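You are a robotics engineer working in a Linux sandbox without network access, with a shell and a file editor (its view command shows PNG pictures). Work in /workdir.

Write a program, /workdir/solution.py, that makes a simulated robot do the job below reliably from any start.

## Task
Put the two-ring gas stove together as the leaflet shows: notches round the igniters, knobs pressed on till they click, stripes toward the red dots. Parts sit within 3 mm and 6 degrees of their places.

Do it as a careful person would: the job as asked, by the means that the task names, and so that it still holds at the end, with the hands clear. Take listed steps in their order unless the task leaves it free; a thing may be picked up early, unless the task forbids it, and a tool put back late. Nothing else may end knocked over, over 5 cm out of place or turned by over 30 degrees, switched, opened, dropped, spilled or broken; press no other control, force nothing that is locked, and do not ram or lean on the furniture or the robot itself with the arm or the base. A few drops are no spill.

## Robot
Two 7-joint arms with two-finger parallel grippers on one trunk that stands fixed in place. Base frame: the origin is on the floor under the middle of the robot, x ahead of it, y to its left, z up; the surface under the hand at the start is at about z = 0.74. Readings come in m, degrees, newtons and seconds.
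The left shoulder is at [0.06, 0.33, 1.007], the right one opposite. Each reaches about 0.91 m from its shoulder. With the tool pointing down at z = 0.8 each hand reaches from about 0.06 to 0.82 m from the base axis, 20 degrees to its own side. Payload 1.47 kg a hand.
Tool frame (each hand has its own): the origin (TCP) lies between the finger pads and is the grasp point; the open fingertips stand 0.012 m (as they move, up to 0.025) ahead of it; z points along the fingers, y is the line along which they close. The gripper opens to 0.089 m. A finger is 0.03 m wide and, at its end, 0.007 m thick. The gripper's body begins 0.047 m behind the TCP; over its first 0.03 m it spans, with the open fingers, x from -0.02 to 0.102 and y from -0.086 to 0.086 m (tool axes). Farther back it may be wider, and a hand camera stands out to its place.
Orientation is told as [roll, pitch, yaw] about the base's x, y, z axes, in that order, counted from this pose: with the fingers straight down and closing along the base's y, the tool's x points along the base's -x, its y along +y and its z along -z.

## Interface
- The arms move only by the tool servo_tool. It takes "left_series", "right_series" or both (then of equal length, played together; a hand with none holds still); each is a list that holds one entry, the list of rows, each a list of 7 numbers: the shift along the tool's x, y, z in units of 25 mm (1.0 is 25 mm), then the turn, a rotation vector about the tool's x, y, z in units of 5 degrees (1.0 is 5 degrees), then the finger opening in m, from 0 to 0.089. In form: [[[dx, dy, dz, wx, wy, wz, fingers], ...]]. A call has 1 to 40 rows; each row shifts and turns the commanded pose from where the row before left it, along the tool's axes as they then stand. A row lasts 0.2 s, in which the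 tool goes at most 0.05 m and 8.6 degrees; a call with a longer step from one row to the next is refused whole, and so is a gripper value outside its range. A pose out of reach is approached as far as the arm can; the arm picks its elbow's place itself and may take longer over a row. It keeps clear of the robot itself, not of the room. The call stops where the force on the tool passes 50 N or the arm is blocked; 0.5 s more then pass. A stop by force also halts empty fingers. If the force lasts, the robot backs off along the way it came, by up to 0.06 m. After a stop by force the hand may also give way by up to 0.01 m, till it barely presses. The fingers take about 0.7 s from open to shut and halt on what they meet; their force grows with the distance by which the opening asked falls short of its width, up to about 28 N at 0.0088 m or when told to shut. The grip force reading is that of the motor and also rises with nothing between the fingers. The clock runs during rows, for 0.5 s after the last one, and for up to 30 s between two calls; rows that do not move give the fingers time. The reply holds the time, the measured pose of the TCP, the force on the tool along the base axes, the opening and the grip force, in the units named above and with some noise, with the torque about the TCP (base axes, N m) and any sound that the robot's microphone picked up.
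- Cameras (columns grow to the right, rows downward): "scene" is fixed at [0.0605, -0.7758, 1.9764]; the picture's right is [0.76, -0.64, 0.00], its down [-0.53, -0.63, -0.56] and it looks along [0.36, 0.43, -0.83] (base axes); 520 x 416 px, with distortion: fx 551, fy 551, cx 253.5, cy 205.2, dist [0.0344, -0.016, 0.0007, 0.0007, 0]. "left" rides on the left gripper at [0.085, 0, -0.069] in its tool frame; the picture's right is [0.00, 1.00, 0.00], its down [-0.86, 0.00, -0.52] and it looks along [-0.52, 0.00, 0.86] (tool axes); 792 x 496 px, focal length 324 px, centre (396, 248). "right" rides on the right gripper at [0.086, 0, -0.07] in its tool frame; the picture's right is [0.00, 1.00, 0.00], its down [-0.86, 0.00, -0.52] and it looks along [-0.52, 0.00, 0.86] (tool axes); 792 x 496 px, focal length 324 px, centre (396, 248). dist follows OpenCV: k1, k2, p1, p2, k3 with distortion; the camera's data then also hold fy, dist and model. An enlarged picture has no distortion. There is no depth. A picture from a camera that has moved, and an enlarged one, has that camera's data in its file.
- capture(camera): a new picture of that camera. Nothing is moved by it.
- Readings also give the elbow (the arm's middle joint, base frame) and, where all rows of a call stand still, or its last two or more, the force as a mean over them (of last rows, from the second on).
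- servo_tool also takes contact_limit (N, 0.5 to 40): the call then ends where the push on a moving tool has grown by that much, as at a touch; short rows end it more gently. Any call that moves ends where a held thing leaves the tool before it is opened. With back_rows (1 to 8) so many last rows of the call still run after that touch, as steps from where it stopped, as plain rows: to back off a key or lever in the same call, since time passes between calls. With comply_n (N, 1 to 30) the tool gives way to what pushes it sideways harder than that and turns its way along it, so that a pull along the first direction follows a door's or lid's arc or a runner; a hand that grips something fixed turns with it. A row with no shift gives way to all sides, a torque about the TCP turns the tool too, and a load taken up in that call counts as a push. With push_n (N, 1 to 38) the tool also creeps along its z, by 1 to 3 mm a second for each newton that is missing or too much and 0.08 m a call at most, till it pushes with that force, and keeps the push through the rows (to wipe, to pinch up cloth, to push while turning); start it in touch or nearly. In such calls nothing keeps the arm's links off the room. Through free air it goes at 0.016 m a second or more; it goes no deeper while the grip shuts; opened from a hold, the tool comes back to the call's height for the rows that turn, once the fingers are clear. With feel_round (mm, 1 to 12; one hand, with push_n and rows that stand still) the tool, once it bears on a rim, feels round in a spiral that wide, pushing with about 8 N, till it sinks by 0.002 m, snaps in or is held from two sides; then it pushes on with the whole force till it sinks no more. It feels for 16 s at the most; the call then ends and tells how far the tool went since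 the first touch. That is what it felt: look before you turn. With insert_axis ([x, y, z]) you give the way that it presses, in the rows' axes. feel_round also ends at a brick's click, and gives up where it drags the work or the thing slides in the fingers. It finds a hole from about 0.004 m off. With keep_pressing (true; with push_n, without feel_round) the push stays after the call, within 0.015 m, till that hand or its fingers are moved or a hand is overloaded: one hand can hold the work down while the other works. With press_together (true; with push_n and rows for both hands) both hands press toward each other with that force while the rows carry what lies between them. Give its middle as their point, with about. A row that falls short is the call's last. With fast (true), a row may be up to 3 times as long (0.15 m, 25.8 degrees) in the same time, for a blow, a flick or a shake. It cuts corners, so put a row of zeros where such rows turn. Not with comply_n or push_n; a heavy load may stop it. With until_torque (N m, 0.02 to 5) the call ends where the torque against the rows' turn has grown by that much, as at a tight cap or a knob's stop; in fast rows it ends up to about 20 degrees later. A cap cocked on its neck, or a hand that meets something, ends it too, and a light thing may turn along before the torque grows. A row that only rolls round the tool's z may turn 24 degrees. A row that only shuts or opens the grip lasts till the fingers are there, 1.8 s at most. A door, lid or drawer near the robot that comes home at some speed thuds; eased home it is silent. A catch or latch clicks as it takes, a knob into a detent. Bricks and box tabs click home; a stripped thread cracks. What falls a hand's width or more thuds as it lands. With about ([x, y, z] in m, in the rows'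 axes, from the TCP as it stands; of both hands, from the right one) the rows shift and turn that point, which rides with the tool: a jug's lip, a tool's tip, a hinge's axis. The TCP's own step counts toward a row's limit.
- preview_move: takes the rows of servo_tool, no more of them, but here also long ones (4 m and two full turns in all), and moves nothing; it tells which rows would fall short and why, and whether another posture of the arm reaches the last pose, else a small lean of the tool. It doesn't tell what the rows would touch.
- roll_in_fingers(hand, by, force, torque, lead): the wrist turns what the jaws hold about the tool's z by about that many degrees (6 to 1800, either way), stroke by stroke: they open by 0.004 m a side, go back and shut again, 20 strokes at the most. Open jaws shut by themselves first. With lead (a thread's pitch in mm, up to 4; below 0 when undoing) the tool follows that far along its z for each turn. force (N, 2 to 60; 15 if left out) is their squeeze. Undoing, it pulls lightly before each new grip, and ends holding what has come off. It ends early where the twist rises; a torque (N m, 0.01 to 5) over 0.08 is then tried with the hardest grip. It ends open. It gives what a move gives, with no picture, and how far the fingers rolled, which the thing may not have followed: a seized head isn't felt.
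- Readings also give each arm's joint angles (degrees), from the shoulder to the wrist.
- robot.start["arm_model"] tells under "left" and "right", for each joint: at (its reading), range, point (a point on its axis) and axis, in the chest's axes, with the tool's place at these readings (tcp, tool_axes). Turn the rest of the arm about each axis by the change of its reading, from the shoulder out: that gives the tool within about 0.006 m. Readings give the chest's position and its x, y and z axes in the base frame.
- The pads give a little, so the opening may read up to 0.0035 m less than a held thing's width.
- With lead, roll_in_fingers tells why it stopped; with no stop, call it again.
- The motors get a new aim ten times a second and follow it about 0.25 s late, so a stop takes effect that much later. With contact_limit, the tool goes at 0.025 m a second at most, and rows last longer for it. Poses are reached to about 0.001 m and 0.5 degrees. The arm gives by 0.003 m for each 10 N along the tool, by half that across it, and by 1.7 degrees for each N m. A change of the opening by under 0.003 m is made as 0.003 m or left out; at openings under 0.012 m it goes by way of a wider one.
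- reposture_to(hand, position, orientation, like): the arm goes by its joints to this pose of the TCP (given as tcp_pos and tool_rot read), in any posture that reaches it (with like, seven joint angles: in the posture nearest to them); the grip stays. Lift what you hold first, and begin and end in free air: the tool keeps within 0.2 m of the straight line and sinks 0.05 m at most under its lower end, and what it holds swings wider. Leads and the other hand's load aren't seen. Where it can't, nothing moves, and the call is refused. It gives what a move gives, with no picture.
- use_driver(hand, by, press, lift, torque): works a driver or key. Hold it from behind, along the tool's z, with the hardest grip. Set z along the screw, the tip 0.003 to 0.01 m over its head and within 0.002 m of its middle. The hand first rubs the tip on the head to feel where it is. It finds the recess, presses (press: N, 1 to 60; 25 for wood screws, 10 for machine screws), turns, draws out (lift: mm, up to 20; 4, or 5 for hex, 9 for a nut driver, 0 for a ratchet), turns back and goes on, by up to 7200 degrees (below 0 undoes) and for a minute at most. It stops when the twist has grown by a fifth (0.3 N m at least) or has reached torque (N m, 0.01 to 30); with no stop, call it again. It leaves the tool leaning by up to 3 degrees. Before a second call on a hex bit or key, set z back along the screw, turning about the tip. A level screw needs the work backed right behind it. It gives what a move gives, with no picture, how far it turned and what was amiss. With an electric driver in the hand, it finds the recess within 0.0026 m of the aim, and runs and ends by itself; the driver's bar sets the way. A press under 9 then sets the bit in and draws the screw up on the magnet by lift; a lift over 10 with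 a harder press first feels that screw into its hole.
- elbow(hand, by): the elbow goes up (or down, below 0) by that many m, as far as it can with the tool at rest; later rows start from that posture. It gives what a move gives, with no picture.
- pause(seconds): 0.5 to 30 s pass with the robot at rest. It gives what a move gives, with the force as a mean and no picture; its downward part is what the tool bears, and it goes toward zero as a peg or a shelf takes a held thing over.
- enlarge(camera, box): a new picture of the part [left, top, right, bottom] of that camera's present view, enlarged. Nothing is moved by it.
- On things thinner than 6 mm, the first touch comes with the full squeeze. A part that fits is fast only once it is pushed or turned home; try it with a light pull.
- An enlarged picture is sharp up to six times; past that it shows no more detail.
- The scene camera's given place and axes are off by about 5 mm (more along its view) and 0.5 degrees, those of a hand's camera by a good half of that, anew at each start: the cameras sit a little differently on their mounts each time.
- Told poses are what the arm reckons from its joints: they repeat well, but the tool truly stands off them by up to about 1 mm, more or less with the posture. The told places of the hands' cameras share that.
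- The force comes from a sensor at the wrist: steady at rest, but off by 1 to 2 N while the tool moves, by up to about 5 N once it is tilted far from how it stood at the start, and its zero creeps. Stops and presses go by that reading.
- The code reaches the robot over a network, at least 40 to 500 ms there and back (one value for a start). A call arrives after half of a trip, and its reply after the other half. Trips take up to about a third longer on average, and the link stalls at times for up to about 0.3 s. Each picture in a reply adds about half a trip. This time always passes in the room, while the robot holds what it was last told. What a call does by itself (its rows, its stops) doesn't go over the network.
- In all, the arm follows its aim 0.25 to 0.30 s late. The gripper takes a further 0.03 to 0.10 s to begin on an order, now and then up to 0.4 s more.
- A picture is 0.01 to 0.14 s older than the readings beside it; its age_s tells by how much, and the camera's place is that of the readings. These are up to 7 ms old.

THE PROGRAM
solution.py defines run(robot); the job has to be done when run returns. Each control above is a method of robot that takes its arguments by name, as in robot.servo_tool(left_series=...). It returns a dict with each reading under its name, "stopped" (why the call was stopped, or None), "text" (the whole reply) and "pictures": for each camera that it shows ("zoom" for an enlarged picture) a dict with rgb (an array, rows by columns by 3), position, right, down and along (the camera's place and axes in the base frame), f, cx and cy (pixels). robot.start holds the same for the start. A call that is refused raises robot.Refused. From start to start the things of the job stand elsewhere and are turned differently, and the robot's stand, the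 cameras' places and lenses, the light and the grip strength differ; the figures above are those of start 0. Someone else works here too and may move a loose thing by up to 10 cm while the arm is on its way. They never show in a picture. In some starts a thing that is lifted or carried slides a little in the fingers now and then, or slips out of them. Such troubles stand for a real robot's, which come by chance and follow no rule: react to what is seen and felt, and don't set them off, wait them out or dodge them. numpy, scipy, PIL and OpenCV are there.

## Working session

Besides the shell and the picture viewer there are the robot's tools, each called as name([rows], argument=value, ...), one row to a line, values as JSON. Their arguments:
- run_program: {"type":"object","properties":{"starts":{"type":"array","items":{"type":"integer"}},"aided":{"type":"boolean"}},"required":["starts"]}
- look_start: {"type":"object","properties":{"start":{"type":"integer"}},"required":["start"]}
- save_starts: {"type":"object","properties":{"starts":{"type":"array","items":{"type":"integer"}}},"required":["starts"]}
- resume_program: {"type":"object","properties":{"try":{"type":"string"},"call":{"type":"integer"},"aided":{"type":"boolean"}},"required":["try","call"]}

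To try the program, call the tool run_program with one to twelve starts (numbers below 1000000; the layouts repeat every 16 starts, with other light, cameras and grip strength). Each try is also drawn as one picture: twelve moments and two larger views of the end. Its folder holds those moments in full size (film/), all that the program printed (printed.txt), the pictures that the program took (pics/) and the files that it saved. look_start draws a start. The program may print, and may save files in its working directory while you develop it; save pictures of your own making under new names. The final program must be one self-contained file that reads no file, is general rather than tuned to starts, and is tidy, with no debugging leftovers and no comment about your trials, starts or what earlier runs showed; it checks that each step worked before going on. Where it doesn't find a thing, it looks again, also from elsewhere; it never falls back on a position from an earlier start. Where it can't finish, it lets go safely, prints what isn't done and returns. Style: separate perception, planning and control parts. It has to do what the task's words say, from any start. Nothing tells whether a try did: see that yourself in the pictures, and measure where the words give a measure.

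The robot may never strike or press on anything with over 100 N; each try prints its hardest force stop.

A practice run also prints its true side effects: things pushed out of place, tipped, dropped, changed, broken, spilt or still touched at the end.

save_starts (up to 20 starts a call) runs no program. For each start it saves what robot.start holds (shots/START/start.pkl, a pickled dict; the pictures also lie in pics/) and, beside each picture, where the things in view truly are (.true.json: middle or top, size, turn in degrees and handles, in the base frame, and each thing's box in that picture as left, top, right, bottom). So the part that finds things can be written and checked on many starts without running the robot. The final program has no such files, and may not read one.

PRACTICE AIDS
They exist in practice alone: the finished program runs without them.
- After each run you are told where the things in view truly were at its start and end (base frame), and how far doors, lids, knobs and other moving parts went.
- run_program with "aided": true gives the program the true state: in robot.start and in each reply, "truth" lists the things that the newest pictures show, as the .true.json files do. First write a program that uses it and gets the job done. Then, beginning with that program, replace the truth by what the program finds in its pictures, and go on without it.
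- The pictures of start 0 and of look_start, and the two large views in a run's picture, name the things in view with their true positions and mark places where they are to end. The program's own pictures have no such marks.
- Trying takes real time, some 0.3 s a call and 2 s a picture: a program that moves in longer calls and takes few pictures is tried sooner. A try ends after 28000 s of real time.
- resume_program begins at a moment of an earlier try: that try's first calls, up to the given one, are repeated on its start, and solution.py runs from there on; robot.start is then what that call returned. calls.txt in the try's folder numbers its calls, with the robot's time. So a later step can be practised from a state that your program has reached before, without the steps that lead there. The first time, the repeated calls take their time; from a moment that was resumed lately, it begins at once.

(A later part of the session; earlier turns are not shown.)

```bash
cd /workdir; cat src/a_geometry.py src/b_shapes.py
```

```text
"""Put a two-ring gas stove together, in the order of its leaflet.

Parts of this file: geometry, shapes of the things, perception, planning, control, and the job.
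Poses are 4x4 matrices in the base frame; lengths are in m and angles in degrees, except in the
tables of shapes, which are in mm.
"""
import itertools
import math
from dataclasses import dataclass, field, replace
from functools import cached_property, lru_cache

import cv2
import numpy as np
from scipy.optimize import least_squares
from scipy.spatial.transform import Rotation

MM = 0.001


class Setback(Exception):
    """A step didn't work; it can be tried again after a new look."""


# ======================================================================================
# Geometry
# ======================================================================================

def frame(position=(0, 0, 0), rotation=np.eye(3)):
    pose = np.eye(4)
    pose[:3, :3], pose[:3, 3] = rotation, position
    return pose


def turn(axis, degrees):
    return frame(rotation=Rotation.from_euler(axis, degrees, degrees=True).as_matrix())


def inverse(pose):
    return frame(-pose[:3, :3].T @ pose[:3, 3], pose[:3, :3].T)


def carried(pose, points):
    return np.asarray(points) @ pose[:3, :3].T + pose[:3, 3]


def moved(pose, by):
    return frame(by) @ pose


def raised(pose, by):
    return moved(pose, (0, 0, by))


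def level(position, yaw=0.0):
    return frame(position) @ turn("z", yaw)


def yaw_of(pose):
    return math.degrees(math.atan2(pose[1, 0] - pose[0, 1], pose[0, 0] + pose[1, 1]))


def tilt_of(pose):
    return math.degrees(math.acos(min(1.0, pose[2, 2])))


def bearing(vector):
    return math.degrees(math.atan2(vector[1], vector[0]))


def wrapped(degrees, period=360.0):
    return (degrees + period / 2) % period - period / 2


def apart(a, b):
    """Distance between two poses, seen from above."""
    return float(np.linalg.norm(a[:2, 3] - b[:2, 3]))


def rotation_between(a, b):
    """Rotation vector, in degrees and in a's axes, that turns pose a into pose b."""
    return Rotation.from_matrix(a[:3, :3].T @ b[:3, :3]).as_rotvec(degrees=True)


def is_near(a, b, distance, degrees):
    return math.dist(a[:3, 3], b[:3, 3]) < distance and np.linalg.norm(rotation_between(a, b)) < degrees


def circle(radius, count):
    angles = np.linspace(0, 2 * np.pi, count, endpoint=False)
    return radius * np.c_[np.cos(angles), np.sin(angles), np.zeros(count)]


def halfway(a, b):
    return level((a[:3, 3] + b[:3, 3]) / 2, yaw_of(a) + wrapped(yaw_of(b) - yaw_of(a)) / 2)


FINGERS_DOWN = frame(rotation=np.diag([-1.0, 1.0, -1.0]))


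def tool_pose(position, yaw, pitch=0.0):
    """The tool pointing down, then pitched about its closing line (camera side up) and yawed."""
    return level(position, yaw) @ turn("y", pitch) @ FINGERS_DOWN


# ======================================================================================
# Shapes: edges to look for, and solids that hide things and must not be hit
# ======================================================================================

class Shape:
    """circles: (r, z[, x, y]); lines: (from, to); tubes: (inner r, outer r, z0, z1[, x, y]);
    boxes: (low corner, high corner). All in mm. Lines are the marks that show the yaw."""

    def __init__(self, circles=(), lines=(), tubes=(), boxes=(), spacing=2.5, line_spacing=2.5):
        points, tangents = [np.zeros((0, 3))], [np.zeros((0, 3))]
        for radius, z, x, y in ((*entry, 0, 0)[:4] for entry in circles):
            outward = circle(1, max(16, int(2 * np.pi * radius / spacing)))
            points.append(radius * outward + (x, y, z))
            tangents.append(np.cross((0, 0, 1), outward))
        round_count = sum(map(len, points))
        for start, end in np.array(lines, float).reshape(-1, 2, 3):
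            length = np.linalg.norm(end - start)
            count = max(2, int(length / line_spacing))
            points.append(start + np.outer((np.arange(count) + 0.5) / count, end - start))
            tangents.append(np.tile((end - start) / length, (count, 1)))
        self.points, self.tangents = np.vstack(points) * MM, np.vstack(tangents)
        self.is_mark = np.arange(len(self.points)) >= round_count
        self.tubes = np.array([(*tube, 0, 0)[:6] for tube in tubes], float).reshape(-1, 6) * MM
        self.boxes = np.array(boxes, float).reshape(-1, 2, 3) * MM

    @cached_property
    def probes(self):
        """The points that are tested against other solids."""
        return np.vstack([self.points, *(list(itertools.product(*box.T)) for box in self.boxes)])

    @cached_property
    def middle(self):
        return (self.probes.min(0) + self.probes.max(0)) / 2

    @cached_property
    def radius(self):
        return float(np.linalg.norm(self.probes - self.middle, axis=1).max())

    def distance(self, points):
        """Distance from points, in the shape's frame, to the nearest solid; below 0 inside."""
        nearest = np.full(points.shape[:-1], np.inf)
        gaps = [np.maximum(low - points, points - high) for low, high in self.boxes]
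        for inner, outer, z0, z1, x, y in self.tubes:
            r, z = np.hypot(points[..., 0] - x, points[..., 1] - y), points[..., 2]
            radial = np.maximum(r - outer, inner - r) if inner else r - outer
            gaps.append(np.stack([radial, np.maximum(z0 - z, z - z1)], -1))
        for gap in gaps:
            outside = np.linalg.norm(np.maximum(gap, 0), axis=-1)
            nearest = np.minimum(nearest, outside + np.minimum(gap.max(-1), 0))
        return nearest

    def top(self, points):
        """The height of the solids over each point; minus infinity beside them."""
        heights = np.full(points.shape[:-1], -np.inf)
        for low, high in self.boxes:
            over = ((points > low) & (points < high))[..., :2].all(-1)
            heights[over] = np.maximum(heights[over], high[2])
        for inner, outer, _, z1, x, y in self.tubes:
            r = np.hypot(points[..., 0] - x, points[..., 1] - y)
            over = (r >= inner) & (r < outer)
            heights[over] = np.maximum(heights[over], z1)
        return heights

    def hides(self, points, eye, skin):
        """Which points the solids, grown by skin, hide from the eye (all in the shape's frame)."""
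        rays = eye - points
        rays[np.abs(rays) < 1e-9] = 1e-9
        first = 1.2 * MM / np.linalg.norm(rays, axis=1)
        hidden = np.zeros(len(points), bool)
        for low, high in self.boxes:
            a, b = (low - skin - points) / rays, (high + skin - points) / rays
            hidden |= np.maximum(np.minimum(a, b).max(1), first) < np.minimum(np.maximum(a, b).min(1), 1)
        for inner, outer, z0, z1, x, y in self.tubes:
            a, b = (z0 - skin - points[:, 2]) / rays[:, 2], (z1 + skin - points[:, 2]) / rays[:, 2]
            enter, leave = np.maximum(np.minimum(a, b), first), np.minimum(np.maximum(a, b), 1)
            start, way = points[:, :2] - (x, y), rays[:, :2]
            closest = np.clip(-(start * way).sum(1) / (way * way).sum(1), enter, leave)
            radii = np.array([np.linalg.norm(start + way * t[:, None], axis=1) for t in (enter, leave, closest)])
            hidden |= (enter < leave) & (radii.min(0) < outer + skin) & (radii.max(0) > inner - skin)
        return hidden


def outline(x0, x1, y0, y1, z):
    corners = [(x0, y0, z), (x1, y0, z), (x1, y1, z), (x0, y1, z)]
    return list(zip(corners, corners[1:] + corners[:1]))


def quartered(pairs):
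    """Pairs of points, repeated in the four quarter turns about z."""
    turns = [turn("z", 90 * i)[:3, :3] for i in range(4)]
    return [np.array(pair) @ rotation.T for pair in pairs for rotation in turns]


def dish_shape():
    return Shape(circles=[(58, 13), (55.85, 13), (31.9, 2), (53, 2)], spacing=4,
                 tubes=[(55.85, 58, 3, 13), (31.9, 55.85, 0, 2)])


def head_shape(radius, spigot, bore, notch):
    rim = radius - 0.7
    shape = Shape(circles=[(radius, 0.4), (radius - 0.25, 12), (spigot - 0.1, 12), (spigot - 0.1, 16.7), (bore, 17)],
                  lines=[((notch, -3.5, 12), (notch, 3.5, 12))]
                  + [((notch, y, 12), (rim, y, 12)) for y in (-3.5, 3.5)], line_spacing=0.5,
                  tubes=[(bore, radius, 0, 12), (bore, spigot, 12, 17)])
    keep = shape.is_mark | (shape.points[:, 0] < notch * MM) | (np.abs(shape.points[:, 1]) > 4 * MM)
    shape.points, shape.tangents, shape.is_mark = shape.points[keep], shape.tangents[keep], shape.is_mark[keep]
    return shape


def ring_shape(radius, bore):
    return Shape(circles=[(radius, 11), (radius, 0), (bore + 1, 11), (bore, 10), (bore, 1)], spacing=2,
                 tubes=[(bore, radius, 0, 11)])


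def lid_shape(radius):
    return Shape(circles=[(radius, 0), (radius, 6.8), (radius - 2.3, 0), (radius - 3.55, 0.4)], spacing=1.5,
                 tubes=[(0, radius, 0, 6.8)])


def support_shape():
    arm = [((32, y, z), (66, y, z)) for y in (-1.9, 1.9) for z in (38, 46)]
    post = [((x, y, 9), (x, y, top)) for y in (-1.9, 1.9) for x, top in ((60, 38), (66, 46))]
    prongs = quartered([((32, -1.9, 38), (66, 1.9, 46)), ((60, -1.9, 8), (66, 1.9, 38))])
    return Shape(circles=[(63.9, 0), (63.9, 8), (60.1, 8), (60.1, 0)], lines=quartered(arm + post), spacing=5,
                 line_spacing=4, tubes=[(60.1, 63.9, 0, 8)], boxes=[(p.min(0), p.max(0)) for p in prongs])


def knob_shape():
    foot = [((-14, y, 13), (14, y, 13)) for y in (-5.5, 5.5)]
    return Shape(circles=[(16.9, 0), (16.9, 12.5), (3.6, 0)], spacing=1.5, line_spacing=1.5,
                 lines=outline(2, 15, -1.5, 1.5, 26) + outline(-15.7, 15.7, -5.2, 5.2, 25.3) + foot,
                 tubes=[(0, 16.9, 0, 12.6)], boxes=[((-15.7, -5.2, 12.6), (15.7, 5.2, 25.3))])


def seat_shape(spigot, igniter):
    """A burner's seat on the stove; the igniter stands on its -x side."""
    return Shape(circles=[(30.9, 0), (30.9, 2), (29.3, 3.5), (spigot, 3.5), (spigot, 12), (spigot - 0.6, 12.5),
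                          (spigot - 4, 12.2), (2.2, 18, -igniter, 0)],
                 tubes=[(0, 30.9, 0, 2), (0, 29.3, 2, 3.5), (spigot - 4, spigot, 3.5, 12.2),
                        (0, 2.2, 3.5, 18.5, -igniter, 0)])


# The stove's frame: on its top, midway between the red dots; x to the back, y to the large burner.
BURNER_Y = {"large": 93.0, "small": -93.0}
SEAT_X, STEM_X = 96.5, -25.2
STOVE_HEIGHT = 56.5
ROUGH_TABLE_HEIGHT = 0.74
DOTS = np.array([(0, y, 0) for y in BURNER_Y.values()]) * MM
STOVE = Shape(circles=[(r, z, x, y) for y in BURNER_Y.values()
                       for r, z, x in ((30.9, 2, SEAT_X), (9, 2, STEM_X), (4, 0, 0))],
              lines=outline(-55, 201, -188, 188, -1), line_spacing=12,
              boxes=[((-57, -190, -STOVE_HEIGHT), (203, 190, 0)), ((203, -140, -45), (218, -110, -15))])
SEATS = {"large": seat_shape(12, 26.7), "small": seat_shape(8, 21.2)}
STEM = Shape(circles=[(9, 0), (9, 2), (3, 2), (3, 13.2), (2.1, 14.4), (4, 0, -STEM_X, 0)], spacing=1,
             tubes=[(0, 9, 0, 2), (0, 3, 2, 13.4)])
BOARD = Shape(lines=outline(-165, 165, -122.5, 122.5, 8.8), line_spacing=4, boxes=[((-165, -122.5, 0), (165, 122.5, 8.8))])
BOARD_HEIGHT = 8.8 * MM
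TABLE = Shape(boxes=[((0, -2000, -40), (2000, 2000, 0))])
WALL = Shape(boxes=[((-10, -2000, 0), (500, 2000, 2500))])
# The leaflet leans back on a stand; its frame is at the middle of its front foot.
LEAFLET = Shape(lines=[((-6, y, 0), (90, y, 270)) for y in (-216, 216)] + [((90, -216, 270), (90, 216, 270))],
                line_spacing=10, boxes=[((16 * i - 6, -216, 44 * i), (193, 216, 44 * i + 50)) for i in range(6)])


# Ways in which a part can come to lie, each as the tilts to try.
FLAT, UPRIGHT, ON_ITS_SIDE, OVERTURNED = (0,), (0, 16, 32), (90,), (131, 148, 164, 180)


@dataclass(frozen=True, eq=False)
class Kind:
    """A kind of part. period: the turn after which it looks the same (0 if round); seat: the height of its
    foot over the stove's top once it is in place; sink: how far it goes down into or over what takes it;
    usual_match: the share of its edges that a picture shows as a rule; lies: how it can lie after a fall."""
    name: str
    shape: Shape
    finish: str
    period: float
    seat: float
    sink: float
    usual_match: float
    lies: tuple = (UPRIGHT, ON_ITS_SIDE, OVERTURNED)


DISH = Kind("drip dish", dish_shape(), "metal", 0, 0, 4 * MM, 0.7, (UPRIGHT,))
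HEADS = {size: Kind(f"{size} burner head", head_shape(*radii), "metal", 360, 3.5 * MM, 15 * MM, 0.55)
         for size, radii in (("large", (28.8, 15.9, 12.7, 23.6)), ("small", (23.4, 11.9, 8.7, 17.7)))}
RINGS = {size: Kind(f"{size} flame ring", ring_shape(*radii), "brass", 0, 15.5 * MM, 5 * MM, 0.67,
                    (UPRIGHT, ON_ITS_SIDE))
         for size, radii in (("large", (23.55, 16.6)), ("small", (18, 12.6)))}
LIDS = {size: Kind(f"{size} burner lid", lid_shape(radius), "enamel", 0, 22.3 * MM, 5 * MM, 0.72)
        for size, radius in (("large", 27.7), ("small", 22.28))}
SUPPORT = Kind("pan support", support_shape(), "enamel", 90, 0, 13 * MM, 0.54, (UPRIGHT,))
KNOB = Kind("knob", knob_shape(), "plain", 360, 2.5 * MM, 12 * MM, 0.52)


@dataclass(eq=False)
class Body:
    """A shape at a pose."""
    shape: Shape
    pose: np.ndarray

    def distance(self, points):
        return self.shape.distance(carried(inverse(self.pose), points))

    def top(self, points):
        """The body's height over each point, as if it stood level."""
        return self.pose[2, 3] + self.shape.top(carried(inverse(level(self.pose[:3, 3], yaw_of(self.pose))), points))


# The hand, in its tool frame.
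OPEN = 0.089


def finger_tip(width):
    """How far the fingertips stand ahead of the TCP; the fingers swing on 55 mm links."""
    return math.sqrt(0.055 ** 2 - (width / 2 - 0.009) ** 2) - 0.030


def finger_boxes(width):
    gap, tip = width / 2 / MM, finger_tip(width) / MM
    finger = [((-15, gap, tip - 45), (15, gap + 7, tip)), ((-9, gap + 7, tip - 50), (9, gap + 14, tip - 8)),
              ((-18, gap, -47), (18, gap + 36, tip - 42))]
    return finger + [((low[0], -high[1], low[2]), (high[0], -low[1], high[2])) for low, high in finger]


@lru_cache
def hand_shape(width):
    """Fingers, links, camera, body and wrist; all but the fingers with some room to spare."""
    span = max(width / 2 / MM + 46, 62)
    boxes = [((-24, -span, -85), (24, span, -44)), ((50, -28, -150), (112, 28, -43)),
             ((-65, -65, -150), (60, 65, -80))]
    return Shape(circles=[(120, -200), (120, -320)], spacing=25, boxes=finger_boxes(width) + boxes,
                 tubes=[(0, 65, -200, -150), (0, 120, -320, -200)])
```

```bash
cd /workdir; cat src/c_perception.py | sed -n 1,330p
```

```text
# ======================================================================================
# Perception
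# ======================================================================================

def sampled(image, pixels):
    """The image's values at a 2-D array of pixel positions; zero outside."""
    return cv2.remap(image, pixels.astype(np.float32), None, cv2.INTER_LINEAR)


class View:
    """A picture, the pose of its camera (x right, y down, z along) and the bodies known to be in the way."""

    def __init__(self, picture, pose, blockers=()):
        self.picture, self.pose, self.blockers = picture, pose, list(blockers)
        self.rgb, self.f = picture["rgb"], picture["f"]
        self.centre = np.array([picture["cx"], picture["cy"]]) - 0.5
        self.size = np.array(self.rgb.shape[1::-1], float)
        self._spread = {}

    def placed(self, pose):
        return View(self.picture, pose, self.blockers)

    def project(self, points):
        local = (points - self.pose[:3, 3]) @ self.pose[:3, :3]
        depth = np.maximum(local[..., 2], 1e-3)
        return self.centre + self.f * local[..., :2] / depth[..., None], depth

    def on_plane(self, pixels, height):
        """Where the pixels' rays meet the level plane at that height."""
        flat = (np.asarray(pixels) - self.centre) / self.f
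        rays = flat @ self.pose[:3, :2].T + self.pose[:3, 2]
        return self.pose[:3, 3] + rays * (height - self.pose[2, 3]) / np.minimum(rays[..., 2:], -1e-3)

    def sees(self, points, margin=1.5 * MM, others=()):
        pixels, depth = self.project(points)
        border = (margin * self.f / depth)[:, None]
        seen = ((pixels > border) & (pixels < self.size - 1 - border)).all(1)
        for body in (*self.blockers, *others):
            back = inverse(body.pose)
            skin = margin if body in self.blockers else -0.25 * MM
            seen &= ~body.shape.hides(carried(back, points), carried(back, self.pose[:3, 3]), skin)
        return seen

    def colours(self, points):
        return sampled(self.rgb, self.project(points)[0][None])[0].astype(float)

    @cached_property
    def white(self):
        return np.percentile(self.rgb[::4, ::4].mean(2), 80)

    @cached_property
    def edges(self):
        """Thin edges as 2-vectors with twice the gradient's angle; a distinct edge has length 1."""
        image = cv2.GaussianBlur(np.sqrt(self.rgb.astype(np.float32) + 6), (0, 0), 1.0)
        gradient = cv2.Scharr(image, -1, 1, 0) + 1j * cv2.Scharr(image, -1, 0, 1)
        doubled = (gradient ** 2).sum(2)
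        strength, angle = np.abs(doubled), np.angle(doubled) / 2
        across = np.dstack([np.cos(angle), np.sin(angle)])
        grid = np.dstack(np.meshgrid(*(np.arange(n, dtype=np.float32) for n in self.size)))
        ahead, behind, *flanks = (sampled(strength, grid + across * step) for step in (1, -1, 3, -3))
        sharpness = np.maximum(np.sqrt(strength) - np.sqrt(np.minimum(*flanks)), 0) ** 2
        faint = 6 * np.median(strength[strength > 0]) + 4
        thin = np.exp(2j * angle) * ((strength >= ahead) & (strength > behind)) * sharpness / (sharpness + faint)
        return np.dstack([thin.real, thin.imag]).astype(np.float32)

    def spread_edges(self, blur):
        """The edges, spread by about that many pixels."""
        sigma = 2 ** (max(0, round(2 * math.log2(blur))) / 2)
        if sigma not in self._spread:
            shrink = max(1, int(sigma / 2))
            small = cv2.resize(self.edges, None, fx=1 / shrink, fy=1 / shrink, interpolation=cv2.INTER_AREA)
            small = cv2.GaussianBlur(small, (0, 0), sigma / shrink) * (sigma * math.sqrt(2 * math.pi))
            small /= (1 + np.linalg.norm(small, axis=2, keepdims=True) ** 4) ** 0.25
            self._spread[sigma] = cv2.resize(small, None, fx=shrink, fy=shrink, interpolation=cv2.INTER_LINEAR)
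        return self._spread[sigma]

    def agreement(self, poses, points, tangents, blur):
        """For each pose, how well the edge points lie on edges of the picture: from about 0 to 1."""
        local = (inverse(self.pose) @ poses).astype(np.float32)
        rotation = local[:, :3, :3].transpose(0, 2, 1)
        places, ways = points.astype(np.float32) @ rotation + local[:, None, :3, 3], tangents.astype(np.float32) @ rotation
        depth = np.maximum(places[..., 2:], 1e-3)
        flat = places[..., :2] / depth
        u, v = np.moveaxis(ways[..., :2] - flat * ways[..., 2:], -1, 0)
        found = sampled(self.spread_edges(blur * self.f / float(depth.mean())), flat * self.f + self.centre)
        length = np.hypot(u, v) + 1e-6
        return -((found[..., 0] * (u * u - v * v) + found[..., 1] * 2 * u * v) / length).sum(1) / length.sum(1)


@dataclass(frozen=True)
class Doubt:
    """How far off a pose may be, in the body's own axes: sideways, up, in tilt and in yaw."""
    side: float
    up: float
    tilt: float
    yaw: float

    def sigmas(self):
        return np.array([self.side, self.side, self.up, self.tilt, self.tilt, self.yaw]) + 1e-7


def varied(body, changes):
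    """The body's pose with each change (shift, then rotation vector) made about its middle."""
    steps = np.tile(np.eye(4), (len(changes), 1, 1))
    steps[:, :3, :3] = Rotation.from_rotvec(changes[:, 3:], degrees=True).as_matrix()
    steps[:, :3, 3] = changes[:, :3] + body.shape.middle - steps[:, :3, :3] @ body.shape.middle
    return body.pose @ steps


class Matcher:
    """Scores poses near a body's by the edges that the views can see of it there."""

    def __init__(self, body, views, others=(), which=None):
        shape, self.sights = body.shape, []
        wanted = np.ones(len(shape.points), bool) if which is None else which
        for view in views:
            seen = wanted & view.sees(carried(body.pose, shape.points), others=(body, *others))
            if seen.sum() > max(7, 0.12 * wanted.sum()):
                self.sights.append((view, shape.points[seen], shape.tangents[seen]))

    def __call__(self, poses, blur):
        total = sum(len(points) for _, points, _ in self.sights)
        return sum((view.agreement(poses, points, tangents, blur) * len(points) / total
                    for view, points, tangents in self.sights), np.zeros(len(poses)))


FINE = 0.35 * MM


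def fitted(body, views, doubt, others=(), which=None, samples=120):
    """The pose near the body's at which its edges match the views best, and that match.
    The search is the cross-entropy method, from coarse to fine."""
    random, sigmas = np.random.default_rng(0), doubt.sigmas()
    mean, scatter = np.zeros(6), np.eye(6)
    reach = sigmas * np.array([1, 1, 1, *[math.radians(body.shape.radius)] * 3])
    coarse = max(0.45 * reach.max(), 2 * FINE)
    for blur in [*np.geomspace(coarse, FINE, 2 + int(math.log2(coarse / FINE))), FINE]:
        matcher = Matcher(Body(body.shape, varied(body, mean[None] * sigmas)[0]), views, others, which)
        scatter += np.diag(np.minimum(0.6 * blur / reach, 0.7) ** 2)
        for _ in range(4):
            tries = np.vstack([mean, random.multivariate_normal(mean, scatter, samples, method="cholesky")])
            scores = matcher(varied(body, tries * sigmas), blur) - 0.004 * (tries ** 2).sum(1)
            best = tries[np.argsort(-scores)[:samples // 7]]
            scatter = 0.3 * scatter + 0.7 * (best - mean).T @ (best - mean) / len(best)
            mean = best.mean(0)
    pose = varied(body, mean[None] * sigmas)
    return pose[0], float(matcher(pose, FINE)[0])


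# ---- the stove, and the cameras' places on their mounts

def red_dots(view):
    """Middles, in pixels, of the small solid red spots in a picture."""
    rgb = view.rgb.astype(np.float32)
    redness = (rgb[..., 0] - rgb[..., 1]) / (rgb[..., 0] + rgb[..., 1] + 20)
    red = (redness > 0.2) & (rgb[..., 2] > 0.72 * rgb[..., 1])
    _, _, boxes, middles = cv2.connectedComponentsWithStats(red.astype(np.uint8))
    dots = []
    for (x, y, width, height, area), middle in zip(boxes[1:], middles[1:]):
        patch = redness[max(y - 3, 0):y + height + 3, max(x - 3, 0):x + width + 3]
        if 8 < area < 900 and area > 0.5 * width * height and patch.shape == (height + 6, width + 6):
            ground = np.median(np.r_[patch[0], patch[-1], patch[:, 0], patch[:, -1]])
            cover = np.clip(((patch - ground) / (np.percentile(patch, 95) - ground + 1e-6) - 0.2) / 0.6, 0, 1)
            moments = cv2.moments(cover)
            if ground < 0.12 and moments["m00"] > 0:
                dots.append((x - 3 + moments["m10"] / moments["m00"], y - 3 + moments["m01"] / moments["m00"]))
    return np.array(dots).reshape(-1, 2)


def find_stove(views):
    """The stove's pose, from a pair of red dots round which its outline shows; None if there is none."""
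    best, best_score = None, 0.3
    for view in views:
        eye = view.pose[:3, 3]
        for pair in itertools.permutations(view.on_plane(red_dots(view), eye[2] - 1), 2):
            large, small = eye + (pair - eye) * math.dist(*DOTS) / max(math.dist(*pair), MM)
            if abs(large[2] - STOVE_HEIGHT * MM - ROUGH_TABLE_HEIGHT) < 0.06:
                pose = level((large + small) / 2, bearing(large - small) - 90)
                score = Matcher(Body(STOVE, pose), [view])(pose[None], 2 * MM)[0]
                if score > best_score:
                    best, best_score = pose, score
    return best


def calibrated(views, mount, stove):
    """The camera's true place on the hand and the stove's pose, from views of the red dots.
    Also the mean miss that is left."""
    sightings = []
    for view in views:
        found = red_dots(view)
        for dot, expected in zip(DOTS, view.project(carried(stove, DOTS))[0]):
            gaps = np.linalg.norm(found - expected, axis=1)
            if len(found) and gaps.min() < 30:
                sightings.append((view, dot, found[gaps.argmin()]))

    def changed(values):
        shift = frame(values[:3] * MM, Rotation.from_rotvec(values[3:6], degrees=True).as_matrix())
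        return shift, stove @ level(values[6:9] * MM, values[9])

    def misses(values):
        shift, pose = changed(values)
        gaps = []
        for view, dot, seen in sightings:
            pixel, depth = view.placed(view.pose @ shift).project(carried(pose, dot))
            gaps.extend((pixel - seen) * depth / view.f / MM)
        return np.r_[np.array(gaps) / 0.35, values[:3] / 2.5, values[3:6] / 0.25, values[6:] / 20]

    values = least_squares(misses, np.zeros(10), loss="soft_l1", f_scale=2).x
    shift, pose = changed(values)
    miss = 0.35 * MM * misses(values)[:-10].std() if len(sightings) >= 8 else np.inf
    return mount @ shift, pose, miss


# ---- what else is on and by the table

class TableMap:
    """The table seen from above, put together from several views: where bare wood shows, and how light it is."""

    CELL = 3 * MM

    def __init__(self, views, height):
        self.height = height
        self.xs, self.ys = np.arange(0.1, 1.3, self.CELL), np.arange(-0.9, 0.9, self.CELL)
        self.grid = np.dstack(np.meshgrid(self.xs, self.ys, height + BOARD_HEIGHT / 2, indexing="ij"))
        woods, lights = [], []
        for view in views:
            rgb = cv2.GaussianBlur(view.rgb.astype(np.float32), (0, 0), 1)
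            warmth = (rgb[..., 0] - rgb[..., 2]) / (rgb[..., 0] + rgb[..., 2] + 10)
            wood = np.clip((warmth - np.percentile(warmth, 90) + 0.27) / 0.18, 0, 1).astype(np.float32)
            light = rgb.mean(2) / np.median(rgb.mean(2)[wood > 0.9])
            pixels = view.project(self.grid)[0]
            seen = view.sees(self.grid.reshape(-1, 3), 4 * MM).reshape(pixels.shape[:2])
            woods.append(np.where(seen, sampled(wood, pixels), -1))
            lights.append(np.where(seen, sampled(light, pixels), -1))
        self.wood, self.light = np.max(woods, 0), np.max(lights, 0)
        rows, columns = (np.flatnonzero((self.wood > 0.8).sum(axis) * self.CELL > 0.2) for axis in (1, 0))
        self.front, self.sides = self.xs[rows[0]], self.ys[columns[[0, -1]]]

    def _best_match(self, pattern, yaws, taken):
        """Level pose at which a pattern of wood (+) and not wood (-) fits best, off the bodies taken."""
        steps = np.arange(-90, 91) * self.CELL / MM
        x, y = np.meshgrid(steps, steps, indexing="ij")
        wood = np.where(self.wood < 0, 0, self.wood - 0.5).astype(np.float32)
        free = np.all([body.distance(self.grid) > 0.03 for body in taken], 0)
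        free &= (self.ys > self.sides[0] + 0.1) & (self.ys < self.sides[1] - 0.1) & (self.xs > self.front + 0.1)[:, None]
        best, best_score = None, 0.2
        for yaw in yaws:
            cos, sin = math.cos(math.radians(yaw)), math.sin(math.radians(yaw))
            kernel = pattern(cos * x + sin * y, cos * y - sin * x).astype(np.float32)
            scores = cv2.filter2D(wood, -1, kernel * 2 / np.abs(kernel).sum(), borderType=cv2.BORDER_CONSTANT) * free
            row, column = np.unravel_index(scores.argmax(), scores.shape)
            if scores[row, column] > best_score:
                best, best_score = level((self.xs[row], self.ys[column], self.height), yaw), scores[row, column]
        return best

    def _find(self, shape, pattern, yaws, taken):
        pose = self._best_match(pattern, yaws, taken)
        if pose is None:
            return []
        return [Body(shape, self._best_match(pattern, yaw_of(pose) + np.arange(-3, 3.1, 0.5), taken))]

    def furnishings(self, stove):
        """The drying boards and the leaflet."""
        def edge(outside):
            return np.clip(outside / 2, -1, 1) * (np.abs(outside) < 9)

        def board(x, y):
            return edge(np.maximum(np.abs(x) - 165, np.abs(y) - 122.5))

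        def leaflet_foot(x, y):
            return edge(-x) * (np.abs(y) < 210) + 2 * edge((np.abs(y) - 210) / 2) * (np.abs(x - 15) < 15)

        found = []
        for _ in range(2):
            found += self._find(BOARD, board, np.arange(-90, 90, 4), [stove, *found])
        return found + self._find(LEAFLET, leaflet_foot, np.arange(-40, 41, 4), [stove, *found])

    def walls(self):
        """A wall at each side of the table beyond which it is light, as a wall is and the floor isn't."""
        found = []
        for side, outward in zip(self.sides, (-1, 1)):
            beyond = self.light[:, np.abs(self.ys - side - 0.045 * outward) < 0.03]
            if (beyond > 0).any() and np.median(beyond[beyond > 0]) > 0.6:
                found.append(Body(WALL, level((0, side, 0), 90 * outward)))
        return found


# ---- the parts

SPOT_SPACING = 3 * MM


def has_finish(kind, pose, views):
    """Whether the part shows a colour that its material can have, highlights included."""
    inner, outer, low, high = kind.shape.tubes[0, :4]
    if 60 < tilt_of(pose) < 120:
        face = circle(outer, 32) + (0, 0, (low + high) / 2)
    else:
        face = circle((inner + 3 * outer) / 4, 32) + (0, 0, high if tilt_of(pose) < 90 else low)
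    face, body = carried(pose, face), Body(kind.shape, pose)
    colours = [view.colours(face)[view.sees(face, others=(body,))] / view.white for view in views]
    if sum(map(len, colours)) < 8:
        return False
    red, green, blue = np.median(np.vstack(colours), 0)
    light, warmth = (red + green + blue) / 3, (red - blue) / (red + blue + 0.06)
    finish = kind.finish if tilt_of(pose) < 120 else "plain"
    return {"metal": abs(warmth) < 0.15 and light > 0.33, "brass": warmth > 0.17 or (warmth > 0 and light > 0.9),
            "enamel": light < 0.72, "plain": abs(warmth) < 0.2 and light < 1.15}[finish]


def shows_by_marks(kind, pose):
    """Of a knob that has fallen over, the circles alone show too little."""
    return kind is KNOB and tilt_of(pose) > 45


def postures(kind, tilts):
    """Poses with the part's middle at the origin, leaning by each of the tilts toward all sides."""
    for tilt in tilts:
        for side in np.linspace(0, 360, max(1, round(18 * math.sin(math.radians(tilt)))), endpoint=False):
            leaning = turn("z", side) @ turn("y", tilt)
            for yaw in range(0, 180, 45 if shows_by_marks(kind, leaning) else 180):
                yield leaning @ turn("z", yaw) @ frame(-kind.shape.middle)


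def thinned(things, count):
    return things[np.linspace(0, len(things) - 1, count).astype(int)]


def resting_on(spots, posture, shape):
    """The poses in which a shape in that posture comes to rest over each of the spots."""
```

```bash
cd /workdir; cat src/c_perception.py | sed -n 330,620p
```

```text
    """The poses in which a shape in that posture comes to rest over each of the spots."""
    relief, heights = spots[..., 2].astype(np.float32), np.zeros(spots.shape[:2])
    for x, y, z in carried(posture, thinned(shape.probes, 48)):
        shift = np.float32([[1, 0, -y / SPOT_SPACING], [0, 1, -x / SPOT_SPACING]])
        heights = np.maximum(heights, cv2.warpAffine(relief, shift, relief.shape[::-1], flags=cv2.INTER_NEAREST) - z)
    poses = np.tile(posture, (relief.size, 1, 1))
    poses[:, :3, 3] += np.c_[spots.reshape(-1, 3)[:, :2], heights.ravel()]
    return poses


def likely_poses(kind, views, spots, tilts):
    """The poses, resting on the spots (a grid of points), in which the part's edges show best; best first."""
    shape, count = kind.shape, spots[..., 0].size
    blur = max(1.8 * MM, 0.05 * shape.radius if max(tilts) else 0)
    sights = [np.flatnonzero(view.sees(spots.reshape(-1, 3) + shape.middle, 4 * MM)) for view in views]
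    view_counts = np.bincount(np.concatenate(sights), minlength=count)
    best_scores, best_poses = np.zeros(count), np.zeros((count, 4, 4))
    for posture in postures(kind, tilts):
        poses, scores = resting_on(spots, posture, shape), np.zeros(count)
        showing = ~shape.hides(shape.points, carried(inverse(posture), (0, 0, 1)), -0.25 * MM)
        edges = thinned(np.flatnonzero(showing & (~shape.is_mark | shows_by_marks(kind, posture))), 36)
        for view, seen in zip(views, sights):
            for some in (seen[first:first + 4000] for first in range(0, len(seen), 4000)):
                scores[some] += view.agreement(poses[some], shape.points[edges], shape.tangents[edges], blur)
        scores /= view_counts + 0.2
        better = scores > best_scores
        best_scores[better], best_poses[better] = scores[better], poses[better]
    highest = cv2.dilate(best_scores.reshape(spots.shape[:2]), np.ones((7, 7))).ravel()
    peaks = np.flatnonzero((best_scores == highest) & (best_scores > 0.17))
    return best_poses[peaks[np.argsort(-best_scores[peaks])]]


def stripe_shows(pose, views):
    """How much lighter the knob's bar is along its stripe than along its other end."""
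    stripe = np.c_[np.linspace(5, 13, 9), np.zeros(9), np.full(9, 26)] * MM
    both = carried(pose, np.vstack([stripe, stripe * (-1, 1, 1)]))
    greys = [view.colours(both).mean(1).reshape(2, -1).mean(1) for view in views if view.sees(both).all()]
    return sum(marked - plain for marked, plain in greys)


def best_yaws(kind, pose, views, others, count):
    """The pose, turned about its axis in the ways in which the part's marks show best."""
    turned = np.array([pose @ turn("z", yaw) for yaw in np.arange(0, kind.period, 3)])
    blur = max(0.7 * MM, 0.03 * kind.shape.radius)
    scores = np.concatenate([Matcher(Body(kind.shape, group[2]), views, others, kind.shape.is_mark)(group, blur)
                             for group in turned.reshape(-1, 5, 4, 4)])
    peaks = np.flatnonzero((scores >= np.roll(scores, 1)) & (scores >= np.roll(scores, -1)))
    return turned[peaks[np.argsort(-scores[peaks])][:count]]


def measured(kind, pose, views, doubt, others=()):
    """A part's pose, from a guess with that doubt, and how well it matches the views (about 1 if well)."""
    shape, starts = kind.shape, [pose]
    if shows_by_marks(kind, pose):
        doubt = replace(doubt, yaw=min(doubt.yaw, 20))
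    elif doubt.yaw > 20 and kind.period:
        pose = fitted(Body(shape, pose), views, replace(doubt, yaw=0), others, ~shape.is_mark)[0]
        starts = best_yaws(kind, pose, views, others, 3 if kind is KNOB else 1)
        doubt = replace(doubt, yaw=6) if kind is KNOB else Doubt(min(doubt.side, 2 * MM), doubt.up, doubt.tilt / 2, 3)
    doubt = doubt if kind.period else replace(doubt, yaw=0)
    pose, score = max((fitted(Body(shape, start), views, doubt, others) for start in starts), key=lambda fit: fit[1])
    if kind is KNOB and stripe_shows(pose, views) < 0:
        pose, score = fitted(Body(shape, pose @ turn("z", 180)), views, Doubt(MM, MM, 2, 2), others)
    return pose, score / kind.usual_match


@dataclass(frozen=True, eq=False)
class Sighting:
    """A pose in which a part may lie, how well it matches, and that weighed by how much of the part shows."""
    kind: Kind
    pose: np.ndarray
    quality: float
    weight: float


def sightings(kind, views, spots, lies, fixed, count, last_seen=()):
    """Where a part may be, off the fixed bodies, with the weightiest first. It is looked for where it was
    last seen, and in each of its lies at that many of the spots."""
    def is_possible(pose):
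        return not collides(kind, pose, fixed) and has_finish(kind, pose, nearest_views(views, kind, pose))

    guesses, found = list(last_seen), []
    for tilts in lies:
        guesses += itertools.islice(filter(is_possible, likely_poses(kind, views, spots, tilts)), count)
    standing = [body for body in fixed if body.shape not in (TABLE, BOARD)]
    for guess in guesses:
        close = nearest_views(views, kind, guess)
        pose, quality = measured(kind, guess, close, Doubt(3 * MM, 3 * MM, 8, 180), standing)
        shown = sum(len(points) for _, points, _ in Matcher(Body(kind.shape, pose), close, standing).sights)
        if quality > 0.55 and not collides(kind, pose, fixed):
            found.append(Sighting(kind, pose, quality, (quality - 0.5) * shown / len(kind.shape.points)))
    return sorted(found, key=lambda sighting: -sighting.weight)


def find_parts(kinds, views, spots, fixed, last_seen=()):
    """Poses for parts of these kinds that lie about flat; None for one not found.
    They are looked for at the spots, and where bodies of their shape were last seen."""
    options = [sighting for kind in dict.fromkeys(kinds)
               for sighting in sightings(kind, views, spots, [FLAT], fixed, kinds.count(kind) + 6,
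                                         [body.pose for body in last_seen if body.shape is kind.shape])]
    found, taken = [None] * len(kinds), []
    for sighting in sorted(options, key=lambda sighting: -sighting.quality):
        slots = [index for index, kind in enumerate(kinds) if kind is sighting.kind and found[index] is None]
        if slots and sighting.quality > 0.6 and not collides(sighting.kind, sighting.pose, taken):
            found[slots[0]] = sighting.pose
            taken.append(Body(sighting.kind.shape, sighting.pose))
    return found


def nearest_views(views, kind, pose):
    """The three nearest of the views that show the middle of a part at that pose."""
    middle = carried(pose, kind.shape.middle) + circle(0.012, 8)
    return sorted((view for view in views if view.sees(middle).all()), key=lambda view: apart(view.pose, pose))[:3]


def collides(kind, pose, bodies):
    """Whether a part there would be well inside one of the bodies, or in the place of its like."""
    rounds = carried(raised(pose, 3 * MM), kind.shape.points[~kind.shape.is_mark])
    upper = rounds[rounds[:, 2] >= np.median(rounds[:, 2])]
    return any((body.distance(upper) < 0).mean() > 0.3 or (body.shape is kind.shape and apart(pose, body.pose) < 0.02)
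               for body in bodies)


# ---- what is known

@dataclass(eq=False)
class Part:
    """One of the parts, the burner that it is for, where it was last seen, and how the work on it has gone."""
    kind: Kind
    burner: str
    pose: np.ndarray = None
    done: bool = False
    lost: bool = True
    tries: int = 0
    grips_tried: list = field(default_factory=list)

    def __str__(self):
        return self.kind.name if self.burner in self.kind.name else f"{self.kind.name} of the {self.burner} burner"

    @property
    def body(self):
        return Body(self.kind.shape, self.pose)


class Scene:
    """The stove, what stands round it, and the parts in the leaflet's order."""

    def __init__(self):
        self.stove = self.table_map = self.table = None
        self.furnishings, self.walls = [], []
        steps = [dict.fromkeys(BURNER_Y, DISH), HEADS, RINGS, LIDS, dict.fromkeys(BURNER_Y, SUPPORT),
                 dict.fromkeys(BURNER_Y, KNOB)]
        self.parts = [Part(kind, burner) for step in steps for burner, kind in step.items()]

    def to_do(self):
        return [part for part in self.parts if not part.done]

    def map_table(self, stove, views):
        """Take the stove's pose, which the parts on it share, and find what stands round it."""
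        for part in self.parts:
            if part.pose is not None and part.pose[2, 3] > self.stove[2, 3] - 0.01:
                part.pose = stove @ inverse(self.stove) @ part.pose
        self.stove, self.table_map = stove, TableMap(views, stove[2, 3] - STOVE_HEIGHT * MM)
        self.table = Body(TABLE, level((self.table_map.front, 0, self.table_map.height)))
        self.furnishings, self.walls = self.table_map.furnishings(Body(STOVE, stove)), self.table_map.walls()

    def find_loose_parts(self, views):
        """Find the parts that aren't in place yet. Of two alike, each burner gets the one on its side."""
        loose = self.to_do()
        last_seen = [part.body for part in loose if part.pose is not None]
        fixed = self.bodies(*loose)
        poses = find_parts([part.kind for part in loose], views, self.spots(fixed), fixed, last_seen)
        for part, pose in zip(loose, poses):
            part.pose, part.lost = part.pose if pose is None else pose, pose is None
        for a, b in itertools.combinations([part for part in loose if not part.lost], 2):
            if a.kind is b.kind and (a.pose - b.pose)[:2, 3] @ (self.place(a) - self.place(b))[:2, 3] < 0:
                a.pose, b.pose = b.pose, a.pose

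    def refresh(self, view):
        """Check the loose parts that a view shows, and look nearby for any that has gone."""
        gone = [part for part in self.to_do() if not part.lost and nearest_views([view], part.kind, part.pose)
                and measured(part.kind, part.pose, [view], Doubt(2 * MM, 3 * MM, 5, 10))[1] < 0.75]
        for part in list(gone):
            fixed = self.bodies(*gone)
            pose = find_parts([part.kind], [view], self.spots(fixed, part.pose), fixed)[0]
            if pose is not None:
                part.pose = pose
                gone.remove(part)

    def look_for(self, part, views, around=None, reach=0.0):
        """Sightings of a part that may lie any way up, on anything: round a pose, or anywhere.
        Only the weightiest one at each place is kept."""
        fixed, kept = self.bodies(part), []
        for sighting in sightings(part.kind, views, self.spots(fixed, around, reach), part.kind.lies, fixed, 6):
            if all(apart(sighting.pose, other.pose) > 0.025 for other in kept):
                kept.append(sighting)
        return kept

    def confirms(self, view, part, place, tolerance):
        """Whether a close view shows the part at that place; if so, its pose is taken from the view."""
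        others = self.near(Body(part.kind.shape, place), part)
        pose, match = measured(part.kind, place, [view], Doubt(tolerance / 3, 0.7 * MM, 0.5, 1.5), others)
        turned = wrapped(yaw_of(pose) - yaw_of(place), part.kind.period) if part.kind.period else 0
        if match < 0.65 or np.abs(pose - place)[:3, 3].max() > tolerance or abs(turned) > 4.5:
            return False
        part.pose = pose
        return True

    def settled(self, pose):
        """The pose, made level and put on the ground if it is nearly so."""
        height = self.ground(pose[:3, 3])
        if tilt_of(pose) < 3.5 and abs(pose[2, 3] - height) < 2.5 * MM:
            return level((*pose[:2, 3], (2 * height + pose[2, 3]) / 3), yaw_of(pose))
        return pose

    def place(self, part):
        """Where a part belongs: a head's notch to the front, a stripe to the back, prongs on the diagonals."""
        yaw = 180 if part.kind in HEADS.values() else 45 if part.kind is SUPPORT else 0
        return self.fitting(part).pose @ level((0, 0, part.kind.seat), yaw)

    def fitting(self, part):
        return self.stem(part.burner) if part.kind is KNOB else self.seat(part.burner)

    def guide(self, part):
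        """The part that centres this one in its place; None if the stove's own fitting does."""
        below = {RINGS[part.burner]: HEADS[part.burner], LIDS[part.burner]: RINGS[part.burner], SUPPORT: DISH}
        return next((other for other in self.parts
                     if other.kind is below.get(part.kind) and other.burner == part.burner), None)

    def sighted_place(self, part, place, look, held):
        """A part's place, corrected by where a view (look gives one of a body) shows what will centre it there."""
        guide = self.guide(part)
        body, height = (guide.body, guide.kind.seat) if guide else (self.fitting(part), 0.0)
        body = Body(body.shape, level((*body.pose[:2, 3], self.stove[2, 3] + height), yaw_of(body.pose)))
        pose, match = fitted(body, [look(body)], Doubt(2 * MM, 0.7 * MM, 0, 0), self.near(body, part) + [held])
        if match < 0.35:
            doubtful = guide or part
            doubtful.done, doubtful.lost = False, True
            raise Setback("its place doesn't show where it was")
        return level(pose[:3, 3] + (0, 0, part.kind.seat - height), yaw_of(place))

    def seat(self, burner):
        return Body(SEATS[burner], self.stove @ frame((SEAT_X * MM, BURNER_Y[burner] * MM, 0)))

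    def stem(self, burner):
        return Body(STEM, self.stove @ frame((STEM_X * MM, BURNER_Y[burner] * MM, 0)))

    def fixtures(self):
        if self.stove is None:
            return []
        fittings = [fitting(burner) for fitting in (self.seat, self.stem) for burner in BURNER_Y]
        return [self.table, Body(STOVE, self.stove), *fittings, *self.furnishings, *self.walls]

    def bodies(self, *without):
        return self.fixtures() + [part.body for part in self.parts if not part.lost and part not in without]

    def near(self, body, *without):
        """The parts and fittings that may hide some of a body."""
        return [other for other in self.bodies(*without) if len(other.shape.tubes)
                and other.shape is not body.shape and apart(other.pose, body.pose) < 0.12]

    def ground(self, points):
        """The height of the table, board or stove top under each point."""
        return self.relief([body for body in self.fixtures() if body.shape in (BOARD, STOVE)], points)

    def relief(self, bodies, points):
        """The height of the table, or of the bodies on it, at each point."""
        tops = [body.top(points) for body in bodies if body.shape not in (LEAFLET, WALL)]
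        return np.maximum(np.max(tops, 0), self.table_map.height)

    def spots(self, bodies, around=None, reach=0.14):
        """A grid of points on top of the bodies: all over the table, or round a pose."""
        low, high = np.array([(self.table_map.front, self.table_map.sides[0]), (1.05, self.table_map.sides[1])])
        if around is not None:
            low, high = around[:2, 3] - reach, around[:2, 3] + reach
        xs, ys = (np.arange(first, last, SPOT_SPACING) for first, last in zip(low, high))
        grid = np.dstack(np.meshgrid(xs, ys, 0.0, indexing="ij"))
        grid[..., 2] = self.relief(bodies, grid)
        return grid
```

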